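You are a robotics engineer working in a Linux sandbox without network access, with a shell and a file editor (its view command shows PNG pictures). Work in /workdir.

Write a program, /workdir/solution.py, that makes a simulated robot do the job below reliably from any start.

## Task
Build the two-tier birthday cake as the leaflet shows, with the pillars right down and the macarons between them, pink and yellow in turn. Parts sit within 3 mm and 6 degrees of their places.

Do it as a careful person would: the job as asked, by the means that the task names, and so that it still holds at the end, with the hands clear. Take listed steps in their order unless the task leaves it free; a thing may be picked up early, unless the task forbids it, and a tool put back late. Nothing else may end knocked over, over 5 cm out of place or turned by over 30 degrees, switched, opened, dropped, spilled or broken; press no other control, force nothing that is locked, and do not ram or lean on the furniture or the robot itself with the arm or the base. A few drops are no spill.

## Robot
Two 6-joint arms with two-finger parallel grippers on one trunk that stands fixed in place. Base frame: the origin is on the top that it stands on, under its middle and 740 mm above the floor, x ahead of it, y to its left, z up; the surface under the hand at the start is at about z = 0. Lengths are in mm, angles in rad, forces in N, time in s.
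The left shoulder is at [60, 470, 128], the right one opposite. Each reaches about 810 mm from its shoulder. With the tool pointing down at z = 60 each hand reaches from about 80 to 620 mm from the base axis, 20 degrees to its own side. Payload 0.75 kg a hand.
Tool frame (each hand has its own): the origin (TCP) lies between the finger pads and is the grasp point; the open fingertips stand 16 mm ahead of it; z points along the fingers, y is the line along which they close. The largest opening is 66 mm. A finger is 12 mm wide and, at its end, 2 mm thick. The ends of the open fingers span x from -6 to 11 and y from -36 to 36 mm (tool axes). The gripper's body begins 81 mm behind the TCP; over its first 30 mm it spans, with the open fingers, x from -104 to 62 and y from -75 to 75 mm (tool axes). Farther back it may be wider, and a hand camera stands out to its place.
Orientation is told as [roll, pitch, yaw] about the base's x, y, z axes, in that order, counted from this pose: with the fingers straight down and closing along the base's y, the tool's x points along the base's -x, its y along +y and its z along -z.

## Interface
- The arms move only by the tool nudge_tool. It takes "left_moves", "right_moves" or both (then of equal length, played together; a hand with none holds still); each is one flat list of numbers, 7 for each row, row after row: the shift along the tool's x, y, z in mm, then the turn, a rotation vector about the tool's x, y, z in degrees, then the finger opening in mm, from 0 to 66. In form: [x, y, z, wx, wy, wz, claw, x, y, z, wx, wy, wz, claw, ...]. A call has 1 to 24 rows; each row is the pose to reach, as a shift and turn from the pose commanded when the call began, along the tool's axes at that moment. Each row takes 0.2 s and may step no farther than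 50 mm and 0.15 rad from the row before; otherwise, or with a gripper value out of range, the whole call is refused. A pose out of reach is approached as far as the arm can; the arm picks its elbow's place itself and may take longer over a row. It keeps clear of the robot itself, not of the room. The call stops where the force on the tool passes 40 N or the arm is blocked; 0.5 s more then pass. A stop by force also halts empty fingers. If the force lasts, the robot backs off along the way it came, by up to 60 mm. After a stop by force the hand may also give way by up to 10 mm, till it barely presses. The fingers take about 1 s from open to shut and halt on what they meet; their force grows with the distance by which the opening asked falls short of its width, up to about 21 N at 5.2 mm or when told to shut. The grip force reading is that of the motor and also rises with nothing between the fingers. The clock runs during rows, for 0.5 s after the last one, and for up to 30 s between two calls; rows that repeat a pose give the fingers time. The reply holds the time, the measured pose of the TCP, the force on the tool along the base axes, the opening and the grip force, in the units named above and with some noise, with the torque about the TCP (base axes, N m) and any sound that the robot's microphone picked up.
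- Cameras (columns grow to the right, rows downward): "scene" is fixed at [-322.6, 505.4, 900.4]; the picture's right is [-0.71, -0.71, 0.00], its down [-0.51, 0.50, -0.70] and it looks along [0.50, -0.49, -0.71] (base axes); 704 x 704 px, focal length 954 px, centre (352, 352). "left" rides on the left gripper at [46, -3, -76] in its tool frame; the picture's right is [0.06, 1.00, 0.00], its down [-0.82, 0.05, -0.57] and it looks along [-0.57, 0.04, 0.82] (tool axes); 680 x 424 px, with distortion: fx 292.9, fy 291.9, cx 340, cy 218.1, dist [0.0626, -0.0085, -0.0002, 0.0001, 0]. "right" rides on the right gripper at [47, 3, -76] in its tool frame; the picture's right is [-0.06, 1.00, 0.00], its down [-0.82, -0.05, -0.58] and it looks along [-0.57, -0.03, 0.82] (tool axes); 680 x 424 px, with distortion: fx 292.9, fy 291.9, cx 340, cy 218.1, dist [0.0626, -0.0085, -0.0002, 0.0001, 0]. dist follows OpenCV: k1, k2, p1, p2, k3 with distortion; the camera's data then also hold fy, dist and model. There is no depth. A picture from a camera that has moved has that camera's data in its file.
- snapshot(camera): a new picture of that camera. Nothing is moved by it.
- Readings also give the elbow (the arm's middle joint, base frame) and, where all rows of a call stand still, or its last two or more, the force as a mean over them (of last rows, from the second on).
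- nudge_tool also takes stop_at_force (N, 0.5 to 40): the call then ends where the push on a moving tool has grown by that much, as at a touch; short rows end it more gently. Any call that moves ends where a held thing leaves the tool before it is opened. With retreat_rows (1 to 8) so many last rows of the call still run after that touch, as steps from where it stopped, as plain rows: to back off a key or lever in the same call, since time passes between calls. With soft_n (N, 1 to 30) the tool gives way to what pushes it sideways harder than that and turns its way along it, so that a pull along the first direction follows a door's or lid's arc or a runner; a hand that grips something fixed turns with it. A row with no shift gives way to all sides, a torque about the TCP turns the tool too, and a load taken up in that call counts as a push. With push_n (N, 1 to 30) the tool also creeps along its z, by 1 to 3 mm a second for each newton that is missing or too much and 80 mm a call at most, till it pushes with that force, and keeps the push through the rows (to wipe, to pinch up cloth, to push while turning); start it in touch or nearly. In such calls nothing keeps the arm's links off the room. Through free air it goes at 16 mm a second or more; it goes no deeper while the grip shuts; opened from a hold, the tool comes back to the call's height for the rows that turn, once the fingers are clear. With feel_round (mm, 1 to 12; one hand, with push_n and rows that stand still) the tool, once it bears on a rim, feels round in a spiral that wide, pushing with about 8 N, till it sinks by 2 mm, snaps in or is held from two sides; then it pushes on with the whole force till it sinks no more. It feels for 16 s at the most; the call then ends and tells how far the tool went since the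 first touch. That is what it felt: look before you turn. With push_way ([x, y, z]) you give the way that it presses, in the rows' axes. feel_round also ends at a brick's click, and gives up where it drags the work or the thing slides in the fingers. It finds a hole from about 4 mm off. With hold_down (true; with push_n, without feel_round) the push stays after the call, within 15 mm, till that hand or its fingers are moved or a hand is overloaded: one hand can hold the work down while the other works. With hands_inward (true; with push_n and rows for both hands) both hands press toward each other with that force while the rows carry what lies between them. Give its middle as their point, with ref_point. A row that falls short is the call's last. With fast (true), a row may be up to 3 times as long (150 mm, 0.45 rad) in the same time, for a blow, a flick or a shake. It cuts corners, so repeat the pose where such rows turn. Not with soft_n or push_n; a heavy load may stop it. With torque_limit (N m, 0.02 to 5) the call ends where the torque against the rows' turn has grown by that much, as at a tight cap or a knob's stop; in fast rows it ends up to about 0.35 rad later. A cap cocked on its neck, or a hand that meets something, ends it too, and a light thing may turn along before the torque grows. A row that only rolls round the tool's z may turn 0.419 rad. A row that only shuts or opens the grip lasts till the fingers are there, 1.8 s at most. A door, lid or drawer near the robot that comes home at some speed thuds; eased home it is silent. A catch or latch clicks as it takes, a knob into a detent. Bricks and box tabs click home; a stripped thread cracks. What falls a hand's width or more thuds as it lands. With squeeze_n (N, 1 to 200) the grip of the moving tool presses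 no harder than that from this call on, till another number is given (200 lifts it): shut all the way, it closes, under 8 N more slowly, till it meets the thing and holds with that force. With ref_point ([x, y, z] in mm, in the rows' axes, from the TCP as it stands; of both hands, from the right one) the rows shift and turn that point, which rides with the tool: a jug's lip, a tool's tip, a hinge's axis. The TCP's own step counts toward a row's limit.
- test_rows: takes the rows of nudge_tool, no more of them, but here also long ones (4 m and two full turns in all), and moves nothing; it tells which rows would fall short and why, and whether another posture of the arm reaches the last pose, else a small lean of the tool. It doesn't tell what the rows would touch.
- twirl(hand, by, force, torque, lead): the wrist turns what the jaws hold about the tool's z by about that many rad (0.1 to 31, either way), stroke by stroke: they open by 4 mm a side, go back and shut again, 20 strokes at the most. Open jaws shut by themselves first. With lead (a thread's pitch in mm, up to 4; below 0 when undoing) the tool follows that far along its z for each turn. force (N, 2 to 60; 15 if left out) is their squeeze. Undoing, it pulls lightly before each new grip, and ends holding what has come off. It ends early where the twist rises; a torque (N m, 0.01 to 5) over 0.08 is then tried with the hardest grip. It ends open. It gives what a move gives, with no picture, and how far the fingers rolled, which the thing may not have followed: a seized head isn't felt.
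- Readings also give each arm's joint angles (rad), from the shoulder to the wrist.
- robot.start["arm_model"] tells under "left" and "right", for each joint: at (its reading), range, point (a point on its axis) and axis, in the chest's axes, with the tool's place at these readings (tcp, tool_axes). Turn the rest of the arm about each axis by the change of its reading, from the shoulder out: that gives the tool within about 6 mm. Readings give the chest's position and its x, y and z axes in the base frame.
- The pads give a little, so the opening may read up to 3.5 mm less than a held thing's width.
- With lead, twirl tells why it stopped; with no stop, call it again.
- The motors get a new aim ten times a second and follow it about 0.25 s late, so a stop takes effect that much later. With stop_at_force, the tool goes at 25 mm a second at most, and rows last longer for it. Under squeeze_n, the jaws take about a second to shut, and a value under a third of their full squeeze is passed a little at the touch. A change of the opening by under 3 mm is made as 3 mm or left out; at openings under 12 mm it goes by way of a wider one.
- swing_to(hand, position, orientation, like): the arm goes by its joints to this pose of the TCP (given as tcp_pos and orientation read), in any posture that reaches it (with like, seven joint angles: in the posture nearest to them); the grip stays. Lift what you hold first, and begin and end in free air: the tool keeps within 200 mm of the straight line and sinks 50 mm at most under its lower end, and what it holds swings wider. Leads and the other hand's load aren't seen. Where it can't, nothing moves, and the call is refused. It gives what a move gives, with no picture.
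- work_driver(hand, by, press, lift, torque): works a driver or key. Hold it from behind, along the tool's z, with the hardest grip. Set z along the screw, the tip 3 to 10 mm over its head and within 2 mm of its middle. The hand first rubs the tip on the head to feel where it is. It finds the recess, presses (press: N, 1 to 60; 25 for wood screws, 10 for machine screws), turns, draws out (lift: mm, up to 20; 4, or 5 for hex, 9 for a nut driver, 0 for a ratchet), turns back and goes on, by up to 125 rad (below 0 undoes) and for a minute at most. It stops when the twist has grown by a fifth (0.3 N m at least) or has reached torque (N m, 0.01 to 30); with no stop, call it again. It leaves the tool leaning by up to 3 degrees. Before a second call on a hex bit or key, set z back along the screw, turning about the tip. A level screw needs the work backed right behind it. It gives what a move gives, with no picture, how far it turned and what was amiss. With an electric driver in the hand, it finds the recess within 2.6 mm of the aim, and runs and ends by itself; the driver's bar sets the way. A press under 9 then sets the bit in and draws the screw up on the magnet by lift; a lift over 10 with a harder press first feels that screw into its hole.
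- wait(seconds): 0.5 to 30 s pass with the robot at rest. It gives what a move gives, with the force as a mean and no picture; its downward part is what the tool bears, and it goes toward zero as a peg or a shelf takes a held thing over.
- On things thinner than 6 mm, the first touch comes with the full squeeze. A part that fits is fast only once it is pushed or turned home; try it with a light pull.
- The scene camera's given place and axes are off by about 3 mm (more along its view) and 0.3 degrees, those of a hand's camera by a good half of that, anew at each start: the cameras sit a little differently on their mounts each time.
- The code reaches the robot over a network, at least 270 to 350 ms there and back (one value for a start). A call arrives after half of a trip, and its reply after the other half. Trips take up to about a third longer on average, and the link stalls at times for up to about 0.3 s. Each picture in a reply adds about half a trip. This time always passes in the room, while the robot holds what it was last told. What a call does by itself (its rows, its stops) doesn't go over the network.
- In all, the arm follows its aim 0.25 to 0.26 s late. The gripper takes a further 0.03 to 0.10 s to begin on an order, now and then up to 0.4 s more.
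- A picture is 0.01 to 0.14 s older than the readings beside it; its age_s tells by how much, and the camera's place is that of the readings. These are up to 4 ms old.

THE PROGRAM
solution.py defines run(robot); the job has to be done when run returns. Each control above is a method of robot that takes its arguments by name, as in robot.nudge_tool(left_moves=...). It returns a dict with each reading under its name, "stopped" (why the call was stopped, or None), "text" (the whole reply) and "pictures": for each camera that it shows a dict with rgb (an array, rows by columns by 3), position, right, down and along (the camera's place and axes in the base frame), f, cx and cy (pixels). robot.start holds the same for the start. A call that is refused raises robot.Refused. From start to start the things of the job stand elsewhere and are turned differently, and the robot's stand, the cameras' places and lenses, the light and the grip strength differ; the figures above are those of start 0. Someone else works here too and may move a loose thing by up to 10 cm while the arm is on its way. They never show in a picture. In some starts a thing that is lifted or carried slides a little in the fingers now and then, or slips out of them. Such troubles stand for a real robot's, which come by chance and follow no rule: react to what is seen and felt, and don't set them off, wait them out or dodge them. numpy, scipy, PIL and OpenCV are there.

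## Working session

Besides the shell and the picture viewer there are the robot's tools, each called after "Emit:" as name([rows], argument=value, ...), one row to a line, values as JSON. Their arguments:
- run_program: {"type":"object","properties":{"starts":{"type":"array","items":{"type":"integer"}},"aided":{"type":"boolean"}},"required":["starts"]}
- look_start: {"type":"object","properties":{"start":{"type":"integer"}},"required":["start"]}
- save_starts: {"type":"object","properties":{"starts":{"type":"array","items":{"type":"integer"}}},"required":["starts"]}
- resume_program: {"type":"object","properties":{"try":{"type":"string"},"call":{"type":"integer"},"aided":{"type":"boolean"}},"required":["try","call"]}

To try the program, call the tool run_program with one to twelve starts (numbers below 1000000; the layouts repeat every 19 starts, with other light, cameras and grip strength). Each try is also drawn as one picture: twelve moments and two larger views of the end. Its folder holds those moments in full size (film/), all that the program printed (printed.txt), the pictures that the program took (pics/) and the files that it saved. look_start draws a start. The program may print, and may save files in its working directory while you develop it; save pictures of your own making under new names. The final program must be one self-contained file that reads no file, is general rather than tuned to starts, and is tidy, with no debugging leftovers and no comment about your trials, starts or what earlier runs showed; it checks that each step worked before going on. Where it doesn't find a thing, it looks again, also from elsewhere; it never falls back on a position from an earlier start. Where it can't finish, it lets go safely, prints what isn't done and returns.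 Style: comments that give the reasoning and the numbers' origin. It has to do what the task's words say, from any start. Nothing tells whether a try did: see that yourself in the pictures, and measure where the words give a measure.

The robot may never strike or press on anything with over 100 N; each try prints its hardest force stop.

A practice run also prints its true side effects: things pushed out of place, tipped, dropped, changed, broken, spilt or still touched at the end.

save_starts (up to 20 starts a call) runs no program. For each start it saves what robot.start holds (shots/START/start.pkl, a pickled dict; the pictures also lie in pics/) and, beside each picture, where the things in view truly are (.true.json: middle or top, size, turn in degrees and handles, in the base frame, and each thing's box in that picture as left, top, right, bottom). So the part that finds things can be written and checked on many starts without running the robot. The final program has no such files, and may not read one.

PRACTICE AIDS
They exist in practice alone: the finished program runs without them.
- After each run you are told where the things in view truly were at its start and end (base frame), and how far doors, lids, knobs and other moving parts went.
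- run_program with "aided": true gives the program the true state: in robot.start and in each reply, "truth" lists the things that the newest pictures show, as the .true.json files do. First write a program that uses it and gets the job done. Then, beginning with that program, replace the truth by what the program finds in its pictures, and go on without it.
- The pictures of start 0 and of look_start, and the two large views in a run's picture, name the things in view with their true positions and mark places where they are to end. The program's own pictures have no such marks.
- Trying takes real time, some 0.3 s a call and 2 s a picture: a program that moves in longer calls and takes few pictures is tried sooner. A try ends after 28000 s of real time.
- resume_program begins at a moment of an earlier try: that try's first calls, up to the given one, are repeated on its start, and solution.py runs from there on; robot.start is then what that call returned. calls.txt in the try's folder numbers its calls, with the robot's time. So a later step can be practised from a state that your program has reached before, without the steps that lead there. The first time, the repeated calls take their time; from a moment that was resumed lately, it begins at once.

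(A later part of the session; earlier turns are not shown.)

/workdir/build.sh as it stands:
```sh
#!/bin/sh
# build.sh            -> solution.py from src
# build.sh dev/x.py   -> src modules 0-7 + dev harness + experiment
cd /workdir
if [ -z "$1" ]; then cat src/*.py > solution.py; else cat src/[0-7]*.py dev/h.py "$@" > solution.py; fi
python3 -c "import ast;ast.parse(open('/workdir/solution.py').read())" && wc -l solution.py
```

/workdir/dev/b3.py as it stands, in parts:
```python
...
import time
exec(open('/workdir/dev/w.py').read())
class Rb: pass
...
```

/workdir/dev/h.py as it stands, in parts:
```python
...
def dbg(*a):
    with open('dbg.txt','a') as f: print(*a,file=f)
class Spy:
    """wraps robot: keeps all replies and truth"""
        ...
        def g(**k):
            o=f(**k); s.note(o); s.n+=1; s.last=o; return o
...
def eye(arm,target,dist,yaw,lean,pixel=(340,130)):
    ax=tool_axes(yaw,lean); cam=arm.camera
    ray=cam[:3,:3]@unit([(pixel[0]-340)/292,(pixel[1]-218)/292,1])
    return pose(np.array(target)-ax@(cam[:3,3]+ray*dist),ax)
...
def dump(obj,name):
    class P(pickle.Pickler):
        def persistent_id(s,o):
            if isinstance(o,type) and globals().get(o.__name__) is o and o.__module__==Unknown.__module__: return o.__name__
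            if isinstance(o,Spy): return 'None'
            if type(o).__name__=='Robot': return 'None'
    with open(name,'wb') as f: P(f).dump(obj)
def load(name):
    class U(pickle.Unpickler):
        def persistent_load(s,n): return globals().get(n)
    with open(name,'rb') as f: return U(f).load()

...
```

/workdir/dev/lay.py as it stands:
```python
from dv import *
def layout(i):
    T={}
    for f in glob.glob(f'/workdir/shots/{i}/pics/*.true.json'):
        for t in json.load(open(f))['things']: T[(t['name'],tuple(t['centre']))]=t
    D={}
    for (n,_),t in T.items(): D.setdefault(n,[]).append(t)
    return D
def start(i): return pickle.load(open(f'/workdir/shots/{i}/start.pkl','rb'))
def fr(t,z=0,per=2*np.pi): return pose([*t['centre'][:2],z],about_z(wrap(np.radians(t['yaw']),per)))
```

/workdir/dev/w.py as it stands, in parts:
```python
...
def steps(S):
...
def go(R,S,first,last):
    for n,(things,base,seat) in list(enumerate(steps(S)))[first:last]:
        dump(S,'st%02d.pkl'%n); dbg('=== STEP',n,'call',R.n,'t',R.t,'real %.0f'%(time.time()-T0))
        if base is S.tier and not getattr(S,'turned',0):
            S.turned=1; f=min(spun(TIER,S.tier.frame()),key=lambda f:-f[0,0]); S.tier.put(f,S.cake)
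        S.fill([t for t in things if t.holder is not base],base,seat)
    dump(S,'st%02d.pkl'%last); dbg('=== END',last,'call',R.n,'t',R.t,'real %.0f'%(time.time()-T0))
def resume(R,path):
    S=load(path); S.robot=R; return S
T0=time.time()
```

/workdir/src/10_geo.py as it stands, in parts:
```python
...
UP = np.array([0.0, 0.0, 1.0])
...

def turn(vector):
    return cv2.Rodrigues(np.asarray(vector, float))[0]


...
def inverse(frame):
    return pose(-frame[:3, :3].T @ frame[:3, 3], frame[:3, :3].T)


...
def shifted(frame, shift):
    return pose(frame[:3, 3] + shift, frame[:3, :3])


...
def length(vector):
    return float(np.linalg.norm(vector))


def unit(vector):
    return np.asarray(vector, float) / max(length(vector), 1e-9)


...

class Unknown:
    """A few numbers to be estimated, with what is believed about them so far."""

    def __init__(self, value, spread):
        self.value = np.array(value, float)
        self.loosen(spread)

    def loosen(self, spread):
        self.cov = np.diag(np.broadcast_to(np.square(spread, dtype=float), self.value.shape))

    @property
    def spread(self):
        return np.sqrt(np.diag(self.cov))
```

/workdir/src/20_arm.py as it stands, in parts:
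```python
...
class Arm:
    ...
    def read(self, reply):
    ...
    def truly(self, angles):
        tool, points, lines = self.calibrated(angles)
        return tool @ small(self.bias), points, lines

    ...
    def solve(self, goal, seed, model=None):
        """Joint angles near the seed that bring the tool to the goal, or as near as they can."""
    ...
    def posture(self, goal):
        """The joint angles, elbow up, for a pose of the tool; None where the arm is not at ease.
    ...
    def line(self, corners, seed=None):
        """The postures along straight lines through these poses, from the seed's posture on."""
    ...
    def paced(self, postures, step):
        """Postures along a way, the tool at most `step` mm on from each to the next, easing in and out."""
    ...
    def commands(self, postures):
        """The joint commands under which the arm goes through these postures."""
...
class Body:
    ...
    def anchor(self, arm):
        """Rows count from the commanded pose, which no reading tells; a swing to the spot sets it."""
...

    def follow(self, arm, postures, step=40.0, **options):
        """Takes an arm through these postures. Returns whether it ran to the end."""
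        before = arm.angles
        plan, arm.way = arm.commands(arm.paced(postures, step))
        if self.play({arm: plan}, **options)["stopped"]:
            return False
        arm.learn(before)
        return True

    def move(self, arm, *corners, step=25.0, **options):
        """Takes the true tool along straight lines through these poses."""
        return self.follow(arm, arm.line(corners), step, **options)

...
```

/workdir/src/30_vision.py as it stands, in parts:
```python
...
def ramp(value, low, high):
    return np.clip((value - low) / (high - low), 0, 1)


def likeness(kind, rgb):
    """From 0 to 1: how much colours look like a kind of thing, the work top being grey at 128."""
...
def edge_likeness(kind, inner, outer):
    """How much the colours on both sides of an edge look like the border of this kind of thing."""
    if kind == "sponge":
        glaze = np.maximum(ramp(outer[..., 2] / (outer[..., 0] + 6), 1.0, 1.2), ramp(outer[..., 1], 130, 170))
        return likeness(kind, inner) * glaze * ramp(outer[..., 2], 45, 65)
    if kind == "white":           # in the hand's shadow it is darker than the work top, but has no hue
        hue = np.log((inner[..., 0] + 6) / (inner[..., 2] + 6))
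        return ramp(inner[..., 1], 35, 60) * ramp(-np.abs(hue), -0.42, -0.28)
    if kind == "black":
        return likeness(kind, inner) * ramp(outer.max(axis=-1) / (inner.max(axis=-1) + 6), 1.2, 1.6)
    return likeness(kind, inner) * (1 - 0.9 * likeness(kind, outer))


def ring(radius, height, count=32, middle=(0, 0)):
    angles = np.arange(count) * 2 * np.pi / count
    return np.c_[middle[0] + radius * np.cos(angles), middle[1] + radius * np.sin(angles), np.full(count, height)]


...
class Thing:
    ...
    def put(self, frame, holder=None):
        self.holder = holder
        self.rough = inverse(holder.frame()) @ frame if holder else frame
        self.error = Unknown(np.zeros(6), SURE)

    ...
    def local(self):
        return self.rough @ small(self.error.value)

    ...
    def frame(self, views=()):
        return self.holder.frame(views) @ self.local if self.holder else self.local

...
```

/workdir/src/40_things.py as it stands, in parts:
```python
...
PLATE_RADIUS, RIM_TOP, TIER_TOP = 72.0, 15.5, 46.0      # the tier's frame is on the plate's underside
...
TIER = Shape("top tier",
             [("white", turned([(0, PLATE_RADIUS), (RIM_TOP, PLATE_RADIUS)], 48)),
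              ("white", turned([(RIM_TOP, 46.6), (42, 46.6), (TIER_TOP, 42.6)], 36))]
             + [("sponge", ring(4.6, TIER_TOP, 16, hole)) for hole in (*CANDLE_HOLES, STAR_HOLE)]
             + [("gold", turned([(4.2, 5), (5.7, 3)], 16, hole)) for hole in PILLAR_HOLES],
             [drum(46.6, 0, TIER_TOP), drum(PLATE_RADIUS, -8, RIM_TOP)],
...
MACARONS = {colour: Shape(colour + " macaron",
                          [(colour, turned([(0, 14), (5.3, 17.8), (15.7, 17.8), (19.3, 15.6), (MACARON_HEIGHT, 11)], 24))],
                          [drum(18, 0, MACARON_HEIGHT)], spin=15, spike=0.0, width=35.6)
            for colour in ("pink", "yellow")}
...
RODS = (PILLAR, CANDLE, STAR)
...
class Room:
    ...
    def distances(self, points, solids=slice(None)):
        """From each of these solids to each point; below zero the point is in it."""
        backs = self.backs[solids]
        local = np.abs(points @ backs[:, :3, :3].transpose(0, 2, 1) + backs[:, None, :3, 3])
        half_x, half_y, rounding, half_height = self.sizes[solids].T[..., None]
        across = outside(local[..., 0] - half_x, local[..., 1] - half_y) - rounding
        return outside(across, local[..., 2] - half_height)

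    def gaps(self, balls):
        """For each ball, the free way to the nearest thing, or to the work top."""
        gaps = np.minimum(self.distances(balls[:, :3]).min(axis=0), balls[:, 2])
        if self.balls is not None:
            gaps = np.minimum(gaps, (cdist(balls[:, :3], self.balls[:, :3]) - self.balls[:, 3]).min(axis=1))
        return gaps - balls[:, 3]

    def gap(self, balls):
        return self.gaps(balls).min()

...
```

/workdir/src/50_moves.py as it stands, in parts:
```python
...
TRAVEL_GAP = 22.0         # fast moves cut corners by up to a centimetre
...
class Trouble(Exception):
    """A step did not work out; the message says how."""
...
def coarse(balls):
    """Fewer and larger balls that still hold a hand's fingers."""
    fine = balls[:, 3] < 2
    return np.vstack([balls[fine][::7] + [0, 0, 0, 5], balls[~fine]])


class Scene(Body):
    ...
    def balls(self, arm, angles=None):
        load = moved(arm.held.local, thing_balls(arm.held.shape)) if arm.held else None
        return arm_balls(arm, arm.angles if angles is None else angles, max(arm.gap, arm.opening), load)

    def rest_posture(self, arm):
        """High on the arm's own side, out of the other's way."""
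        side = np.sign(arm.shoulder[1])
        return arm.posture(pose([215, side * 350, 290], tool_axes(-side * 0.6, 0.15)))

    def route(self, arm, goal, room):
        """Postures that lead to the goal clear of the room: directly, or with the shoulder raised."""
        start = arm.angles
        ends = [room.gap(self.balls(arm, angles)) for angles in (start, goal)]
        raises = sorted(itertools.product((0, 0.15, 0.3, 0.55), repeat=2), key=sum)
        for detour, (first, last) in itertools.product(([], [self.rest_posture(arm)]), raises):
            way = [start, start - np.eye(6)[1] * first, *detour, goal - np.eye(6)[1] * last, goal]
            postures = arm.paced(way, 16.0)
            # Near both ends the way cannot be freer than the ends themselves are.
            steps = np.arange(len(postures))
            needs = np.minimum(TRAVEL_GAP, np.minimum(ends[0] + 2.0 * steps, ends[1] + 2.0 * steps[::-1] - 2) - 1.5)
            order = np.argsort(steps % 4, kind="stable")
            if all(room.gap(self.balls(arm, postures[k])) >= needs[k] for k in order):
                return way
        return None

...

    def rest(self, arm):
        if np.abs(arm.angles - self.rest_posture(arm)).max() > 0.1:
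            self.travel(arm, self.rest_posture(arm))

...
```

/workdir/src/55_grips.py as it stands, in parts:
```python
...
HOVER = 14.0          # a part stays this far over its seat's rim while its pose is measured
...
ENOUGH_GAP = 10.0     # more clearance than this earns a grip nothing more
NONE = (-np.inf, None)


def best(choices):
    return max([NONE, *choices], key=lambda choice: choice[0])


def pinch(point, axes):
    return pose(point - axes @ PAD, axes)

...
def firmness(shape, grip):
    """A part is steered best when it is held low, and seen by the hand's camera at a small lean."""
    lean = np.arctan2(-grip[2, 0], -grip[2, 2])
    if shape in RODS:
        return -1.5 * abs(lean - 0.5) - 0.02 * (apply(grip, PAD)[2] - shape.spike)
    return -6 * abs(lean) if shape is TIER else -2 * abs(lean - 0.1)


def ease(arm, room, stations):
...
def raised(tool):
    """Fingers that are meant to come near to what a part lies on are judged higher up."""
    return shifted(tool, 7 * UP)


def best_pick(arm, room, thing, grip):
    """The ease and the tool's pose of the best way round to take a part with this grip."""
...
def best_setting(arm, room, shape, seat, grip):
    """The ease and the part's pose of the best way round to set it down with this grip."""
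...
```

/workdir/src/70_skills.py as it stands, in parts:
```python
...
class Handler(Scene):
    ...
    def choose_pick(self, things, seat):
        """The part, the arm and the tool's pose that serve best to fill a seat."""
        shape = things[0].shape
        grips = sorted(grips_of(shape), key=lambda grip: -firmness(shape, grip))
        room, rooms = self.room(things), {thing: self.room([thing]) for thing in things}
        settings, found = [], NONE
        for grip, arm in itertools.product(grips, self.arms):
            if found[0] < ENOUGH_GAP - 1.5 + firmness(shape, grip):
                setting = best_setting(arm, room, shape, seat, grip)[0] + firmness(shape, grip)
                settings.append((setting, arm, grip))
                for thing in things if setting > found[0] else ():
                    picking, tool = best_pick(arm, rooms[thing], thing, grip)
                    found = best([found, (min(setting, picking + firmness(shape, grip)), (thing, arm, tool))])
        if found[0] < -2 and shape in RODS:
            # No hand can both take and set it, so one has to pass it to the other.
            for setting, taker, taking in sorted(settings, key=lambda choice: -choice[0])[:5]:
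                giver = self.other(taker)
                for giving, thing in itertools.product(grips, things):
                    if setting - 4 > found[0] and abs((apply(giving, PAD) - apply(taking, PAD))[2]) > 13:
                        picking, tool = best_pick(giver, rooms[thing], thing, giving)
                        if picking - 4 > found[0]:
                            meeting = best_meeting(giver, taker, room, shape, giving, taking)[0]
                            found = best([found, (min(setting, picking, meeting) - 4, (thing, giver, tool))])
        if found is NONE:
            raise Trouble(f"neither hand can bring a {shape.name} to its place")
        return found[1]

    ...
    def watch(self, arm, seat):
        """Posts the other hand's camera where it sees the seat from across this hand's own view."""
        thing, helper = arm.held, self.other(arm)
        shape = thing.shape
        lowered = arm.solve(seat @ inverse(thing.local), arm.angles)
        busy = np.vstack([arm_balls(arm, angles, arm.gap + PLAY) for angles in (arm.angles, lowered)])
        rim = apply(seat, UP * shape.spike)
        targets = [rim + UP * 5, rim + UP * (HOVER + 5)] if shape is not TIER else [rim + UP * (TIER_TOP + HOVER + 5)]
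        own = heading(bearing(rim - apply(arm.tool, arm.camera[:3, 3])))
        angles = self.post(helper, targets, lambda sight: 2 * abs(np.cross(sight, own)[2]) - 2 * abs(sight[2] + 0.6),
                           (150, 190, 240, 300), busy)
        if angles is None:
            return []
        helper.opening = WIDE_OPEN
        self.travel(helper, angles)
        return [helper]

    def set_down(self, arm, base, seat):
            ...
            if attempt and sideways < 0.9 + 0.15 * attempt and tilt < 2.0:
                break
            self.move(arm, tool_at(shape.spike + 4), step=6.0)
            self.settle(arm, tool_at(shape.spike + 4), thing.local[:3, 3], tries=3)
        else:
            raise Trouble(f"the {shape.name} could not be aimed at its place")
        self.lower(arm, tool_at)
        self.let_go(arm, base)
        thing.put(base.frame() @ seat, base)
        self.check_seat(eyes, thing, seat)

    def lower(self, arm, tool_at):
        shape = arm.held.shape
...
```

```bash
cd /workdir && cut -c1-260 runs/010_start3/dbg.txt | grep -v "^      fit" | head -150
```

```text
cake [331.26  19.95  -0.  ] 0.9571639586410635
=== STEP 0 call 31 t 59.9 real 73
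PICK pillar left [-0.  0. 78.] lean 30 call 31 59.9
   held [ 0.66  0.66 -0.55] [0.03 0.38 0.09] gap 14.5 TRUE [190.0, 356.0, 118.0] tilt 0 yaw -99.0 est-true [ 0.7 -0.5 -0.8]
   aim 0 [ 2.24 16.97  0.47] agree 0.84 0.94 slip [-0.25 -0.16  0.01] [ 0.   -0.01 -0.01] [array([ 0.14, -0.  ,  0.35]), array([-0.57, -0.05, -0.46])] TRUE [372.0, -17.0, 141.0] tilt 1 yaw -87.0 est-true [2.6 1.  1. ]
   aim 1 [0.84 3.11 0.13] agree 0.83 0.92 slip [ 0.13 -0.07  0.02] [-0.09 -0.07  0.19] [array([0.05, 0.07, 0.35]), array([-0.64,  0.  , -0.64])] TRUE [370.0, -19.0, 128.0] tilt 0 yaw -87.0 est-true [3.1 1.3 0.1]
   lowered 55.0 [ 0.06 -0.25  2.19] [1.2 0.5 1.6] TRUE [370.0, -19.0, 123.0] tilt 0 yaw -87.0 est-true [2.8 1.6 1.2]
   lowered 0.5 [0.1  0.41 1.18] [ 0.6 -1.8  1.4] TRUE [369.0, -18.0, 68.0] tilt 0 yaw -88.0 est-true [3.9 1.2 0.7]
   seated [0.19 0.62 0.54] agree 0.90 0.80 [ 39.83 -40.08  12.62] TRUE [369.0, -19.0, 67.0] tilt 0 yaw -88.0 est-true [3.3 1.4 0.6]
=== STEP 1 call 56 t 97.5 real 134
PICK pillar left [-0.  0. 78.] lean 30 call 56 97.5
   held [-0.41  0.52  0.82] [ 1.2  -0.04 -0.19] gap 14.5 TRUE [183.0, 310.0, 120.0] tilt 1 yaw -99.0 est-true [0.4 0.9 0.7]
   aim 0 [ 2.59 17.66  0.67] agree 0.90 0.64 slip [ 0.27 -0.78 -0.12] [-0.7  -0.09 -0.23] [array([-0.22,  0.02,  0.35]), array([-0.48,  0.3 , -0.38])] TRUE [293.0, -24.0, 142.0] tilt 1 yaw -103.0 est-true [2.  0.8 0.7]
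   aim 1 [0.38 3.73 0.11] agree 0.91 0.59 slip [-0.07 -0.06 -0.04] [-0.06  0.04 -0.16] [array([-0.33, -0.18,  0.39]), array([-0.87,  0.27, -0.47])] TRUE [291.0, -22.0, 128.0] tilt 0 yaw -103.0 est-true [2.  1.1 0.7]
   lowered 55.0 [ 0.37 -1.22  1.94] [-0.5  1.2  1. ] TRUE [291.0, -23.0, 123.0] tilt 0 yaw -103.0 est-true [2.9 0.8 0.9]
   lowered 0.5 [0.32 0.42 1.62] [-1.3 -0.6 -0.2] TRUE [291.0, -22.0, 69.0] tilt 1 yaw -103.0 est-true [2.7 1.3 0.1]
   seated [0.03 0.62 0.53] agree 0.99 0.48 [-40.   -40.03  12.62] TRUE [290.0, -22.0, 67.0] tilt 0 yaw -102.0 est-true [3.1 1.2 0.6]
=== STEP 2 call 80 t 134.3 real 186
PICK pillar left [ 0.  0. 78.] lean 30 call 80 134.3
   held [ 0.43  0.21 -0.23] [-0.12 -0.03 -0.02] gap 14.5 TRUE [176.0, 268.0, 120.0] tilt 0 yaw -100.0 est-true [ 1.  -0.3 -0.5]
   aim 0 [ 0.91 19.44  0.11] agree 0.86 0.83 slip [-0.49 -0.12 -0.24] [-0.13  0.37  0.19] [array([-0.14,  0.05,  0.15]), array([-0.18,  0.3 , -0.15])] TRUE [366.0, 61.0, 143.0] tilt 0 yaw -42.0 est-true [1.7 2.2 1.4]
   aim 1 [1.4  5.05 0.2 ] agree 0.85 0.80 slip [-0.01 -0.08  0.04] [-0.04 -0.09 -0.01] [array([-0.19,  0.08,  0.31]), array([-0.12,  0.41, -0.09])] TRUE [368.0, 61.0, 129.0] tilt 0 yaw -42.0 est-true [1.9 1.9 1. ]
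   aim 2 [0.32 2.98 0.21] agree 0.85 0.79 slip [-0.04 -0.03 -0.  ] [-0.    0.01  0.04] [array([-0.25,  0.07,  0.32]), array([-0.09,  0.46, -0.02])] TRUE [366.0, 63.0, 126.0] tilt 1 yaw -42.0 est-true [ 1.8 -0.2  2. ]
   lowered 55.0 [2.28 0.96 1.87] [1.2 2.3 0.2] TRUE [368.0, 62.0, 123.0] tilt 0 yaw -42.0 est-true [2.8 1.6 0.9]
   lowered 0.5 [0.01 0.36 0.84] [-0.3 -1.  -0.1] TRUE [365.0, 61.0, 67.0] tilt 0 yaw -42.0 est-true [3.5 2.2 1.3]
   seated [0.33 1.07 0.7 ] agree 0.95 0.64 [40.21 39.74 13.07] TRUE [365.0, 61.0, 67.0] tilt 0 yaw -42.0 est-true [2.9 1.5 1.1]
=== STEP 3 call 111 t 176.9 real 256
PICK pillar left [ 0. -0. 78.] lean 30 call 111 176.9
   held [-2.72  0.05  0.8 ] [ 0.43  0.31 -0.12] gap 14.5 TRUE [168.0, 224.0, 118.0] tilt 0 yaw -99.0 est-true [0.9 0.2 1.3]
   aim 0 [ 3.04 14.45  0.18] agree 0.91 0.65 slip [-0.56  0.04 -0.03] [-0.03 -0.2   0.18] [array([-0.35, -0.22, -0.27]), array([0.08, 0.24, 0.3 ])] TRUE [284.0, 56.0, 139.0] tilt 0 yaw -27.0 est-true [2.1 1.1 0.4]
   aim 1 [1.87 4.82 0.13] agree 0.90 0.64 slip [-0.1  -0.02  0.02] [-0.01 -0.04  0.09] [array([-0.49, -0.32, -0.26]), array([-0.04,  0.36,  0.3 ])] TRUE [287.0, 55.0, 129.0] tilt 1 yaw -27.0 est-true [1.5 1.5 0.8]
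   aim 2 [0.36 3.41 0.13] agree 0.91 0.63 slip [-0.09 -0.05  0.03] [-0.02 -0.04  0.16] [array([-0.45, -0.42, -0.13]), array([-0.08,  0.37,  0.41])] TRUE [287.0, 57.0, 128.0] tilt 1 yaw -27.0 est-true [1.8 0.9 0.4]
   lowered 55.0 [0.39 0.07 1.39] [-0.3  0.5  1.8] TRUE [288.0, 57.0, 123.0] tilt 1 yaw -28.0 est-true [1.3 1.3 0.4]
   lowered 0.5 [-0.06 -0.09  1.06] [0.1 0.8 0.2] TRUE [287.0, 57.0, 68.0] tilt 1 yaw -28.0 est-true [1.9 1.2 0.6]
   seated [0.68 0.61 0.51] agree 0.94 0.54 [-40.53  40.42  12.61] TRUE [286.0, 57.0, 67.0] tilt 0 yaw -28.0 est-true [2.1 1.3 0.6]
=== STEP 4 call 142 t 219.4 real 331
PICK pink macaron left [-0.23 -0.4  13.74] lean 15 call 142 219.4
   held [ 2.19  0.6  -0.51] [ 0.65 -0.71 -0.11] gap 34.8 TRUE [92.0, -96.0, 31.0] tilt 0 yaw -152.0 est-true [ 3.2  0.5 -1. ]
Traceback (most recent call last):
  File "solution.py", line 1558, in run
    try: go(R,S,0,14)
         ~~^^^^^^^^^^
  File "solution.py", line 1547, in go
    S.fill([t for t in things if t.holder is not base],base,seat)
    ~~~~~~^^^^^^^^^^^^^^^^^^^^^^^^^^^^^^^^^^^^^^^^^^^^^^^^^^^^^^^
  File "solution.py", line 1450, in fill
    self.set_down(arm, base, seat)
    ~~~~~~~~~~~~~^^^^^^^^^^^^^^^^^
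  File "solution.py", line 1406, in set_down
    raise Trouble(f"the {shape.name} or its place is not as it was")
<run_path>.Trouble: the pink macaron or its place is not as it was
```

```bash
cd /workdir && tail -22 runs/010_start3/dbg.txt | grep "fit0" ; ls runs/010_start3/ | grep fit | tail -3; cd runs/010_start3; f=$(ls fit*.jpg | tail -1); cp $f /workdir/v/a.jpg
```

```text
      fit033 pink macaron 0.79
      fit034 pink macaron 0.92
      fit035 pink macaron 0.97
      fit036 pink macaron 0.92
      fit037 large cake 0.45 pink macaron 0.79 pillar 0.85 pillar 0.86 pillar 0.90 pillar 1.00
fit035.jpg
fit036.jpg
fit037.jpg
```

View /workdir/v/a.jpg

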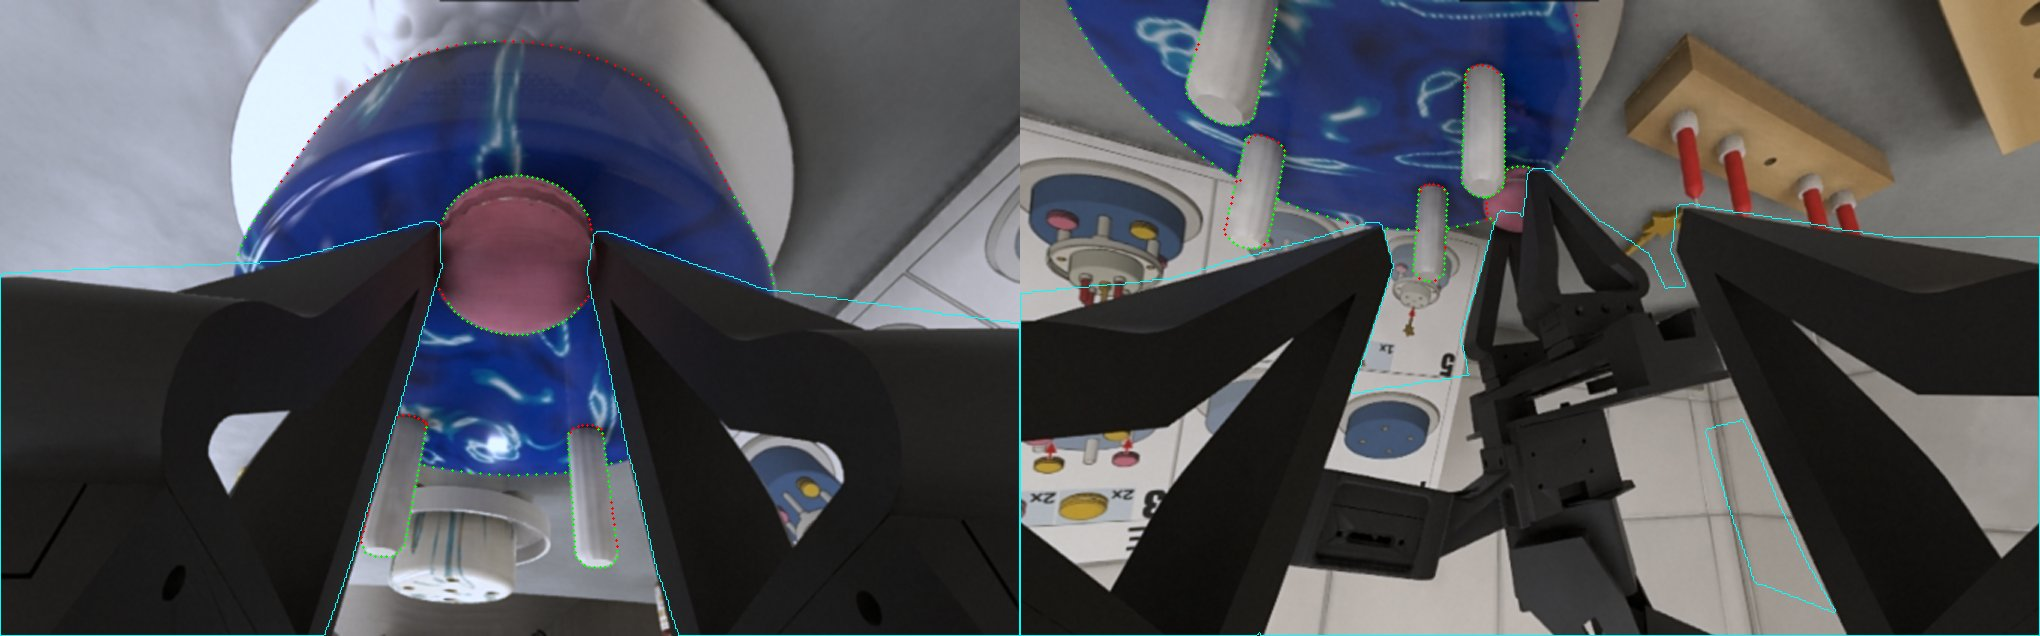

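```bash
cd /workdir && cat > dev/sub.py <<'EOF'
def sub(p,a,b,n=1):
    p='/workdir/'+p; s=open(p).read(); assert s.count(a)>=1,(p,a); open(p,'w').write(s.replace(a,b) if n==0 else s.replace(a,b,n))
def cut(p,a,b,new):
    """replace from the start of a up to (not including) b; b=None means to the end"""
    p='/workdir/'+p; s=open(p).read(); i=s.index(a); j=len(s) if b is None else s.index(b,i); open(p,'w').write(s[:i]+new+s[j:])
EOF
cd dev && python3 - <<'EOF'
from sub import *
sub('src/30_vision.py','''    if kind == "black":
        return likeness(kind, inner) * ramp(outer.max''','''    if kind == "blue":            # seen at a slant, the glaze mirrors what is around it
        inside, outside = ((colour[..., 2] + 6) / (colour[..., 0] + 6) for colour in (inner, outer))
        return ramp(inside, 1.15, 1.45) * ramp(inside / outside, 1.05, 1.3) * (1 - 0.8 * likeness(kind, outer))
    if kind == "black":
        return likeness(kind, inner) * ramp(outer.max''')
sub('src/70_skills.py','''        thing.put(base.frame() @ seat, base)
''','''        thing.put(base.frame() @ seat, base)
        base.pieces = [piece for piece in base.pieces
                       if piece[0] != "sponge" or length((piece[1].mean(axis=0) - seat[:3, 3])[:2]) > 5 or shape is TIER]
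''')
sub('src/70_skills.py','''        targets = [rim + UP * 5, rim + UP * (HOVER + 5)] if shape is not TIER else [rim + UP * (TIER_TOP + HOVER + 5)]
''','''        if shape in RODS:
            targets = [rim + UP * 5, rim + UP * (HOVER + 5)]
        else:
            targets = rim + np.vstack([[0, 0, 0], ring(18, 0, 6)]) + UP * (TIER_TOP + HOVER if shape is TIER else 25)
''')
sub('dev/w.py','''    S=load(path); S.robot=R; return S
''','''    S=load(path); S.robot=R
    shapes={s.name:s for s in [*globals().values(),*MACARONS.values()] if isinstance(s,Shape)}
    for t in S.things:
        t.shape=shapes[t.shape.name]; t.pieces=t.shape.pieces
    for t in S.things:
        if t.shape in RODS and t.holder in (S.cake,S.tier):
            b=t.holder; b.pieces=[p for p in b.pieces if p[0]!='sponge' or length((p[1].mean(0)-t.local[:3,3])[:2])>5]
    return S
''')
EOF
cd .. && cat > dev/e7.py <<'EOF'
def run(robot):
    R=Spy(robot); src,first,last,R.n=open('/workdir/dev/resume.txt').read().split(); R.n=int(R.n); S=resume(R,'/workdir/runs/%s/st%02d.pkl'%(src,int(first)))
    try: go(R,S,int(first),int(last))
    except Exception: dbg(traceback.format_exc()[-600:]); dump(S,'fail.pkl')
EOF
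echo "010_start3 4 14 142" > dev/resume.txt; sed -n '140,145p' runs/010_start3/calls.txt | cut -c1-150; ./build.sh dev/w.py dev/e7.py
```

```text
140 219.4 s nudge_tool
141 219.7 s snapshot
142 220.1 s snapshot
143 223.7 s nudge_tool
144 227.2 s nudge_tool
145 228.2 s nudge_tool
1570 solution.py
```

Emit:
resume_program(try="010_start3", call=142, aided=true)

```text
start 3: the program ran to its end; ended at 281 s after 37 calls; force stops 0; side effects: tc macaron3 is still touched; picture: runs/011_start3/film.png
truly, at the start (base frame, mm): large blue cake middle [328.0, 19.0, 35.0], turned -87.0 degrees; white cake pillar middle [191.0, 356.0, 59.0], turned -99.0 degrees; white cake pillar middle [184.0, 312.0, 59.0], turned -99.0 degrees; white cake pillar middle [176.0, 267.0, 59.0], turned -99.0 degrees; white cake pillar middle [169.0, 223.0, 59.0], turned -99.0 degrees; pink macaron middle [94.0, -97.0, 11.0], turned -152.0 degrees; yellow macaron middle [136.0, -255.0, 11.0], turned -123.0 degrees; pink macaron middle [268.0, -364.0, 11.0], turned -86.0 degrees; yellow macaron middle [210.0, -200.0, 11.0], turned -115.0 degrees; small white cake middle [315.0, -212.0, 69.0], turned -92.0 degrees; red candle middle [290.0, 344.0, 45.0], turned -90.0 degrees; red candle middle [291.0, 304.0, 45.0], turned -90.0 degrees; red candle middle [291.0, 224.0, 45.0], turned -90.0 degrees; red candle middle [291.0, 184.0, 45.0], turned -90.0 degrees; gold star topper middle [433.0, 282.0, 6.0], turned -87.0 degrees; steel riser ring middle [315.0, -212.0, 25.0], turned -92.0 degrees
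truly, at the end (base frame, mm): large blue cake middle [328.0, 19.0, 35.0], turned -87.0 degrees; white cake pillar middle [369.0, -19.0, 67.0], turned -88.0 degrees; white cake pillar middle [290.0, -22.0, 67.0], turned -102.0 degrees; white cake pillar middle [365.0, 61.0, 67.0], turned -42.0 degrees; white cake pillar middle [286.0, 57.0, 67.0], turned -28.0 degrees; pink macaron middle [324.0, 90.0, 81.0], turned -145.0 degrees; yellow macaron middle [136.0, -255.0, 11.0], turned -123.0 degrees; pink macaron middle [268.0, -364.0, 11.0], turned -86.0 degrees; yellow macaron middle [210.0, -201.0, 32.0], turned -115.0 degrees; small white cake middle [315.0, -212.0, 69.0], turned -92.0 degrees; red candle middle [290.0, 344.0, 45.0], turned -90.0 degrees; red candle middle [291.0, 304.0, 45.0], turned -90.0 degrees; red candle middle [291.0, 224.0, 45.0], turned -90.0 degrees; red candle middle [291.0, 184.0, 45.0], turned -90.0 degrees; gold star topper middle [433.0, 282.0, 6.0], turned -87.0 degrees; steel riser ring middle [315.0, -212.0, 25.0], turned -92.0 degrees
```

```bash
cd /workdir && cut -c1-240 runs/011_start3/dbg.txt | grep -v "^      fit" | sed 's/\[array.*)\] TRUE/TRUE/' | head -150
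```

```text
=== STEP 4 call 142 t 220.1 real 259
PICK pink macaron left [-0.23 -0.4  13.74] lean 15 call 142 220.1
   held [ 2.09  1.6  -0.33] [ 1.11 -0.69 -0.04] gap 34.8 TRUE [93.0, -97.0, 31.0] tilt 0 yaw -151.0 est-true [ 3.   1.2 -0.9]
   aim 0 [ 2.76 11.05  0.48] agree 0.80 0.68 slip [-0.27 -0.29  0.25] [0.22 0.05 0.05] TRUE [327.0, 91.0, 90.0] tilt 1 yaw -145.0 est-true [2.2 2.8 1.6]
   aim 1 [0.69 5.79 0.42] agree 0.74 0.66 slip [ 0.13  0.13 -0.14] [ 0.23 -0.22 -0.13] TRUE [325.0, 89.0, 85.0] tilt 1 yaw -145.0 est-true [2.5 2.3 1.3]
   lowered 0.5 [-0.82  0.54  0.47] [-1.3  0.7  1.8] TRUE [324.0, 90.0, 81.0] tilt 0 yaw -145.0 est-true [2.5 2.4 0.5]
   seated [0.97 1.22 2.53] agree 0.91 0.73 [-0.93 72.28 71.22] TRUE [324.0, 90.0, 81.0] tilt 0 yaw -145.0 est-true [2.4 2.3 0.7]
=== STEP 5 call 167 t 258.1 real 324
PICK yellow macaron left [-0.53 -1.97 14.26] lean 42 call 167 258.1
   held [0.61 2.09 0.7 ] [-0.04  0.24 -0.07] gap 35.0 TRUE [210.0, -201.0, 32.0] tilt 0 yaw -115.0 est-true [ 5.4  0.4 -0.1]
^^^^^^^^^^^^^^^^^^^^^
  File "solution.py", line 1555, in go
    S.fill([t for t in things if t.holder is not base],base,seat)
    ~~~~~~^^^^^^^^^^^^^^^^^^^^^^^^^^^^^^^^^^^^^^^^^^^^^^^^^^^^^^^
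  File "solution.py", line 1458, in fill
    self.set_down(arm, base, seat)
    ~~~~~~~~~~~~~^^^^^^^^^^^^^^^^^
  File "solution.py", line 1406, in set_down
    self.travel(arm, tool_at(shape.spike + HOVER))
    ~~~~~~~~~~~^^^^^^^^^^^^^^^^^^^^^^^^^^^^^^^^^^^
  File "solution.py", line 1019, in travel
    raise Trouble(f"the {arm.side} arm has no free way")
<run_path>.Trouble: the left arm has no free way
```

```bash
cd /workdir/dev && cat > b4.py <<'EOF'
from lay import *
exec(open('/workdir/dev/w.py').read())
S=resume(None,'/workdir/runs/011_start3/fail.pkl'); arm=S.left; thing=arm.held
things,base,seat=steps(S)[5]
e,frame=best_setting(arm,S.room(),thing.shape,base.frame()@seat,inverse(thing.local)); print(e,frame)
goal=shifted(frame,UP*HOVER)@inverse(thing.local); q=arm.solve(goal,arm.posture(goal)); print(arm.angles,q,S.right.angles,S.rest_posture(S.right))
room=S.room(balls=coarse(S.balls(S.right)))
for a in (arm.angles,q):
    B=S.balls(arm,a); g=room.gaps(B); k=g.argmin(); print(g[k],B[k],k,len(B),room.owners[room.distances(B[k:k+1,:3]).argmin()].shape.name)
for first,last in((0,0),(.3,.3),(.55,.55)):
    way=[arm.angles,arm.angles-np.eye(6)[1]*first,q-np.eye(6)[1]*last,q]; P=arm.paced(way,16.)
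    print(np.round([room.gap(S.balls(arm,p)) for p in P],0))
EOF
python3 b4.py
```

```text
7.480694849662537 [[ -0.44   0.9   -0.   403.76]
 [ -0.9   -0.44   0.    24.55]
 [ -0.     0.     1.    70.  ]
 [  0.     0.     0.     1.  ]]
[ 1.49  1.02  0.71 -0.61  0.95  0.98] [ 0.98  0.35  1.7  -0.41  0.4   0.54] [ 0.67 -0.61  1.92 -0.01  1.7   0.06] [ 0.67 -0.61  1.91 -0.01  1.69  0.07]
13.767070801199221 [ 223.71 -201.7    28.96   10.  ] 533 584 top tier
7.454569550175119 [381.19  72.08 108.53   1.  ] 152 584 pillar
[  7.  -3.  -7. -11. -15. -19. -22. -18.  -8.  -1.   0.  -2. -11.  -5.  -8.  -6.  -9.  -9.  -8.  -3.   5.   7.]
[ 10.   9.   9.  16.  28.  38.  46.  57.  69.  83.  92.  96.  99. 102. 104. 108. 113. 120. 129. 135. 134. 134. 135. 137. 136. 132. 129. 128. 127. 127. 128. 130. 127. 115. 101.  87.  73.  60.  48.  35.  25.  13.   8.
   7.   7.]
[ 10.   9.   9.  16.  29.  38.  46.  57.  70.  84.  92.  96. 100.  99.  98.  97.  97.  97.  97.  99. 102. 101. 102. 105. 109. 116. 124. 134. 145. 157. 167. 169. 171. 174. 175. 177. 178. 180. 181. 181. 182. 182. 182.
 182. 181. 181. 181. 175. 160. 145. 131. 116. 102.  88.  74.  60.  48.  35.  25.  14.   8.   7.   7.]
```

```bash
cd /workdir/dev && python3 - <<'EOF'
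from sub import *
cut('src/50_moves.py','    def route(','    def rest(','''    def way_out(self, arm, angles, room):
        """Postures along the straight line that leads best from a tight spot into the open."""
        tool, first = arm.truly(angles)[0], room.gap(self.balls(arm, angles))
        found = (first + 1, [angles])
        for direction in (UP, unit(UP - tool[:3, 2]), -tool[:3, 2]):
            way, gap = [angles], first
            while min(first, 6) - 1.5 < gap < TRAVEL_GAP + 3 and len(way) < 10:
                goal = shifted(tool, direction * 15 * len(way))
                if arm.posture(goal) is None:
                    break
                way = way + [arm.solve(goal, way[-1])]
                gap = room.gap(self.balls(arm, way[-1]))
                found = best([found, (min(gap, TRAVEL_GAP + 3) - 0.1 * len(way), way)])
        return found[1]

    def route(self, arm, goal, room):
        """Legs that lead to the goal clear of the room: slowly out, across, and slowly in.

        The way across is straight in the joints, or has the shoulder raised.
        """
        leaving, arriving = self.way_out(arm, arm.angles, room), self.way_out(arm, goal, room)[::-1]
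        start, end = leaving[-1], arriving[0]
        gaps = [room.gap(self.balls(arm, angles)) for angles in (start, end)]
        raises = sorted(itertools.product((0, 0.15, 0.3, 0.55), repeat=2), key=sum)
        for detour, (first, last) in itertools.product(([], [self.rest_posture(arm)]), raises):
            way = [start, start - np.eye(6)[1] * first, *detour, end - np.eye(6)[1] * last, end]
            postures = arm.paced(way, 16.0)
            # Near both ends the way cannot be freer than the ends themselves are.
            steps = np.arange(len(postures))
            needs = np.minimum(TRAVEL_GAP, np.minimum(gaps[0] + steps, gaps[1] + steps[::-1])) - 2.5
            if all(room.gap(self.balls(arm, postures[k])) >= needs[k] for k in np.argsort(steps % 4, kind="stable")):
                return [leg for leg in ((leaving, 15.0), (way, 40.0), (arriving, 12.0)) if len(leg[0]) > 1]
        return None

    def travel(self, arm, goal):
        """Takes an arm to a pose or a posture, sending the other one to rest if that is in the way."""
        arm.bias = np.zeros(6)
        if goal.ndim == 2:
            seed = arm.posture(goal)
            goal = arm.solve(goal, arm.angles if seed is None else seed)
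        other = self.other(arm)
        room = self.room(balls=coarse(self.balls(other)))
        legs = self.route(arm, goal, room) if room.gap(self.balls(arm, goal)) > min(self.room().gap(self.balls(arm, goal)) - 1, 12) else None
        if legs is None and np.abs(other.angles - self.rest_posture(other)).max() > 0.1:
            aside = self.route(other, self.rest_posture(other), self.room(balls=coarse(self.balls(arm))))
            if aside:
                self.follow(other, aside)
                legs = self.route(arm, goal, self.room(balls=coarse(self.balls(other))))
        if legs is None:
            raise Trouble(f"the {arm.side} arm has no free way")
        if not self.follow(arm, legs) or length(arm.tool[:3, 3] - arm.truly(goal)[0][:3, 3]) > 25:
            self.anchor(arm)
            raise Trouble(f"the {arm.side} arm was held up on its way")

''')
sub('src/20_arm.py','''    def follow(self, arm, postures, step=40.0, **options):
        """Takes an arm through these postures. Returns whether it ran to the end."""
        before = arm.angles
        plan, arm.way = arm.commands(arm.paced(postures, step))
''','''    def follow(self, arm, legs, **options):
        """Takes an arm along legs of (postures, mm a row). Returns whether it ran to the end."""
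        before = arm.angles
        plan, arm.way = arm.commands(np.vstack([arm.paced(*leg) for leg in legs]))
''')
sub('src/20_arm.py','self.follow(arm, arm.line(corners), step, **options)','self.follow(arm, [(arm.line(corners), step)], **options)')
sub('src/55_grips.py','''NONE = (-np.inf, None)


def best(choices):
    return max([NONE, *choices], key=lambda choice: choice[0])
''','')
sub('src/10_geo.py','''class Unknown:''','''def best(choices):
    """The (score, choice) pair with the highest score."""
    return max([NONE, *choices], key=lambda choice: choice[0])


class Unknown:''')
sub('src/10_geo.py','''

def turn(vector)''','''NONE = (-np.inf, None)                         # the score and the choice where there is no choice


def turn(vector)''')
sub('src/70_skills.py','''        for grip, arm in itertools.product(grips, self.arms):
            if found[0] < ENOUGH_GAP - 1.5 + firmness(shape, grip):
                setting = best_setting(arm, room, shape, seat, grip)[0] + firmness(shape, grip)
                settings.append((setting, arm, grip))
                for thing in things if setting > found[0] else ():
                    picking, tool = best_pick(arm, rooms[thing], thing, grip)
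                    found = best([found, (min(setting, picking + firmness(shape, grip)), (thing, arm, tool))])
''','''        near, far = sorted(self.arms, key=lambda arm: length(arm.shoulder - things[0].place))
        for (arm, detour), grip in itertools.product(((near, 0), (far, 2)), grips):
            merit = firmness(shape, grip) - detour
            if found[0] < ENOUGH_GAP - 1.5 + merit:
                setting = best_setting(arm, room, shape, seat, grip)[0]
                settings.append((setting + merit, arm, grip))
                for thing in things if setting + merit > found[0] else ():
                    picking, tool = best_pick(arm, rooms[thing], thing, grip)
                    found = best([found, (min(setting, picking) + merit, (thing, arm, tool))])
''')
EOF
cd ..; echo "011_start3 5 14 167" > dev/resume.txt; sed -n '165,168p' runs/011_start3/calls.txt | cut -c1-150; head -3 runs/011_start3/calls.txt; ./build.sh dev/w.py dev/e7.py
```

```text
165 258.1 s nudge_tool
166 258.4 s snapshot
167 258.9 s snapshot
168 263.3 s nudge_tool
1 0.9 s swing_to
2 1.9 s swing_to
3 2.3 s snapshot
1591 solution.py
```

Emit:
resume_program(try="011_start3", call=167, aided=true)

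```text
start 3: the program ran to its end; ended at 411 s after 97 calls; force stops 0; side effects: tc upper broken; tc upper is still touched; picture: runs/012_start3/film.png
truly, at the start (base frame, mm): large blue cake middle [328.0, 19.0, 35.0], turned -87.0 degrees; white cake pillar middle [191.0, 356.0, 59.0], turned -99.0 degrees; white cake pillar middle [184.0, 312.0, 59.0], turned -99.0 degrees; white cake pillar middle [176.0, 267.0, 59.0], turned -99.0 degrees; white cake pillar middle [169.0, 223.0, 59.0], turned -99.0 degrees; pink macaron middle [94.0, -97.0, 11.0], turned -152.0 degrees; yellow macaron middle [136.0, -255.0, 11.0], turned -123.0 degrees; pink macaron middle [268.0, -364.0, 11.0], turned -86.0 degrees; yellow macaron middle [210.0, -200.0, 11.0], turned -115.0 degrees; small white cake middle [315.0, -212.0, 69.0], turned -92.0 degrees; red candle middle [290.0, 344.0, 45.0], turned -90.0 degrees; red candle middle [291.0, 304.0, 45.0], turned -90.0 degrees; red candle middle [291.0, 224.0, 45.0], turned -90.0 degrees; red candle middle [291.0, 184.0, 45.0], turned -90.0 degrees; gold star topper middle [433.0, 282.0, 6.0], turned -87.0 degrees; steel riser ring middle [315.0, -212.0, 25.0], turned -92.0 degrees
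truly, at the end (base frame, mm): large blue cake middle [328.0, 19.0, 35.0], turned -87.0 degrees; white cake pillar middle [369.0, -19.0, 67.0], turned -88.0 degrees; white cake pillar middle [290.0, -22.0, 67.0], turned -102.0 degrees; white cake pillar middle [365.0, 61.0, 67.0], turned -42.0 degrees; white cake pillar middle [286.0, 57.0, 67.0], turned -28.0 degrees; pink macaron middle [324.0, 90.0, 81.0], turned -144.0 degrees; yellow macaron middle [398.0, 24.0, 81.0], turned 4.0 degrees; pink macaron middle [335.0, -51.0, 81.0], turned -120.0 degrees; yellow macaron middle [259.0, 15.0, 81.0], turned -9.0 degrees; small white cake middle [316.0, -217.0, 97.0], turned -92.0 degrees; red candle middle [291.0, 304.0, 45.0], turned -90.0 degrees; red candle middle [291.0, 224.0, 45.0], turned -90.0 degrees; red candle middle [291.0, 184.0, 45.0], turned -90.0 degrees; gold star topper middle [433.0, 282.0, 6.0], turned -87.0 degrees; steel riser ring middle [315.0, -212.0, 25.0], turned -92.0 degrees; candle block middle [291.0, 264.0, 13.0], turned -90.0 degrees
```

```bash
cd /workdir && cat > dev/show.sh <<'EOF'
#!/bin/sh
cut -c1-${2:-230} /workdir/runs/$1*/dbg.txt | grep -v "^      fit" | sed 's/\[array.*)\] TRUE/TRUE/'
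EOF
chmod +x dev/show.sh; dev/show.sh 012
```

```text
=== STEP 5 call 167 t 259.3 real 59
PICK yellow macaron right [-1.44 -1.44 14.26] lean 42 call 167 259.3
   held [ 1.35  1.79 -0.06] [-2.14  1.62  0.03] gap 35.0 TRUE [138.0, -255.0, 36.0] tilt 0 yaw -123.0 est-true [ 1.6 -1.9 -0.7]
   aim 0 [ 3.94 12.68  0.67] agree 0.54 0.95 slip [-0.33 -0.19 -0.63] [-0.42  0.37  0.02] TRUE [403.0, 23.0, 93.0] tilt 2 yaw 4.0 est-true [3.6 0.5 0.2]
   aim 1 [0.38 4.65 0.94] agree 0.47 0.88 slip [ 0.4  -0.03  0.49] [ 0.24 -0.88 -0.02] TRUE [399.0, 22.0, 84.0] tilt 3 yaw 3.0 est-true [3.1 0.7 1.1]
   lowered 0.5 [-1.05  0.95  0.82] [-1.7 -3.5 -1.3] TRUE [398.0, 24.0, 81.0] tilt 2 yaw 3.0 est-true [ 3.5 -0.1  0.8]
   seated [1.56 0.52 0.51] agree 0.88 0.88 [70.98  1.18 70.52] TRUE [398.0, 24.0, 81.0] tilt 0 yaw 4.0 est-true [3.7 0.5 0. ]
=== STEP 6 call 194 t 306.2 real 145
PICK yellow macaron right [ 0.   0.  12.6] lean -0 call 194 306.2
   held [ 0.78 -0.84 -0.46] [ 0.3  -0.24 -0.06] gap 35.0 TRUE [209.0, -200.0, 35.0] tilt 0 yaw -115.0 est-true [ 1.4 -0.4 -0.4]
   aim 0 [2.23 7.99 0.99] agree 0.81 0.84 slip [ 0.13 -0.15 -3.38] [-0.39 -0.45  0.08] TRUE [257.0, 14.0, 89.0] tilt 1 yaw -8.0 est-true [ 3.  -0.2 -0.5]
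   aim 1 [0.1  4.96 0.71] agree 0.75 0.83 slip [ 0.03 -0.02  0.5 ] [ 0.62 -0.19  0.13] TRUE [257.0, 15.0, 85.0] tilt 1 yaw -9.0 est-true [3.1 0.7 0.5]
   lowered 0.5 [ 0.64 -1.05 -0.44] [-0.2 -2.6 -1.7] TRUE [258.0, 15.0, 81.0] tilt 1 yaw -9.0 est-true [ 2.8 -0.2 -0.4]
   seated [1.41 0.31 0.72] agree 0.99 0.89 [-70.98  -0.98  70.31] TRUE [258.0, 15.0, 81.0] tilt 0 yaw -9.0 est-true [ 3.6 -0.3 -0.2]
=== STEP 7 call 220 t 350.0 real 213
PICK pink macaron right [ 0.  -0.  12.6] lean -0 call 220 350.0
   held [ 0.43 -0.29 -0.61] [1.84 0.88 0.17] gap 34.8 TRUE [268.0, -365.0, 37.0] tilt 0 yaw -86.0 est-true [ 1.5 -0.5 -1. ]
   aim 0 [ 1.17 15.92  0.97] agree 0.84 0.96 slip [ 0.07 -0.17  0.47] [ 0.62  0.55 -0.  ] TRUE [336.0, -51.0, 93.0] tilt 2 yaw -120.0 est-true [ 0.5 -0.4  3.4]
   aim 1 [1.69 5.31 1.87] agree 0.89 0.98 slip [-0.11  0.17  0.15] [ 1.41  0.74 -0.06] TRUE [335.0, -51.0, 84.0] tilt 2 yaw -119.0 est-true [ 1.8 -0.   1.8]
   aim 2 [0.15 2.97 0.72] agree 0.88 0.92 slip [-0.04  0.16 -0.03] [0.61 0.13 0.08] TRUE [334.0, -52.0, 81.0] tilt 4 yaw -119.0 est-true [1.5 0.3 2.5]
   lowered 0.5 [1.2  0.08 2.02] [-3.5 -6.8 -0.2] TRUE [335.0, -52.0, 80.0] tilt 5 yaw -120.0 est-true [1.6 0.5 3. ]
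   seated [2.56 1.19 2.14] agree 0.91 0.96 [  2.31 -70.9   71.19] TRUE [335.0, -51.0, 81.0] tilt 0 yaw -120.0 est-true [2.9 0.6 0.7]
=== STEP 8 call 251 t 393.8 real 268
PICK top tier right [ -0.   -71.31  13.53] lean -0 call 251 393.8
ast))
         ~~^^^^^^^^^^^^^^^^^^^^^^^^^^
  File "solution.py", line 1576, in go
    S.fill([t for t in things if t.holder is not base],base,seat)
    ~~~~~~^^^^^^^^^^^^^^^^^^^^^^^^^^^^^^^^^^^^^^^^^^^^^^^^^^^^^^^
  File "solution.py", line 1475, in fill
    self.pick(arm, thing, tool)
    ~~~~~~~~~^^^^^^^^^^^^^^^^^^
  File "solution.py", line 1360, in pick
    self.check_hold(arm)
    ~~~~~~~~~~~~~~~^^^^^
  File "solution.py", line 1365, in check_hold
    raise Trouble(f"the {thing.shape.name} is not in the fingers as it was")
<run_path>.Trouble: the top tier is not in the fingers as it was
```

```bash
cd /workdir/runs/012_start3 && grep "^      fit" dbg.txt | tail -14; cat > /workdir/dev/fits.py <<'EOF'
import sys,glob,cv2,numpy as np
# fits.py RUN cols scale n1 n2 ...
d=glob.glob('/workdir/runs/%s*'%sys.argv[1])[0]; cols=int(sys.argv[2]); sc=float(sys.argv[3]); ims=[]
for n in sys.argv[4:]:
    im=cv2.imread(d+'/fit%03d.jpg'%int(n))
    for k in range(im.shape[1]//1020):
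        p=cv2.resize(im[:,k*1020:(k+1)*1020],None,fx=sc,fy=sc,interpolation=cv2.INTER_AREA); cv2.putText(p,n,(5,20),0,.7,(0,255,255),2); ims.append(p)
H,W=ims[0].shape[:2]; rows=-(-len(ims)//cols); M=np.zeros((H*rows,W*cols,3),np.uint8)
for k,i in enumerate(ims): M[k//cols*H:k//cols*H+H,k%cols*W:k%cols*W+W]=i
cv2.imwrite('/workdir/v/a.jpg',M,[1,90])
EOF
python3 /workdir/dev/fits.py 012 2 0.8 23 24 25 26
```

```text
      fit013 large cake 0.83 yellow macaron 0.75 pillar 0.00 pillar 0.97 pillar 0.92 pillar 1.00
      fit014 large cake 0.89 yellow macaron 0.99
      fit015 pink macaron 1.00
      fit016 pink macaron 0.92
      fit017 pink macaron 0.90
      fit018 pink macaron 0.85
      fit019 large cake 0.96 pink macaron 0.84 pillar 0.90 pillar 0.97 pillar 0.98 pillar 0.97
      fit020 large cake 0.98 pink macaron 0.89 pillar 0.91 pillar 0.96 pillar 0.95 pillar 0.97
      fit021 large cake 0.92 pink macaron 0.88 pillar 0.92 pillar 0.95 pillar 0.95 pillar 0.97
      fit022 large cake 0.96 pink macaron 0.91
      fit023 top tier 0.96
      fit024 top tier 0.96
      fit025 top tier 0.98
      fit026 top tier 0.17
```

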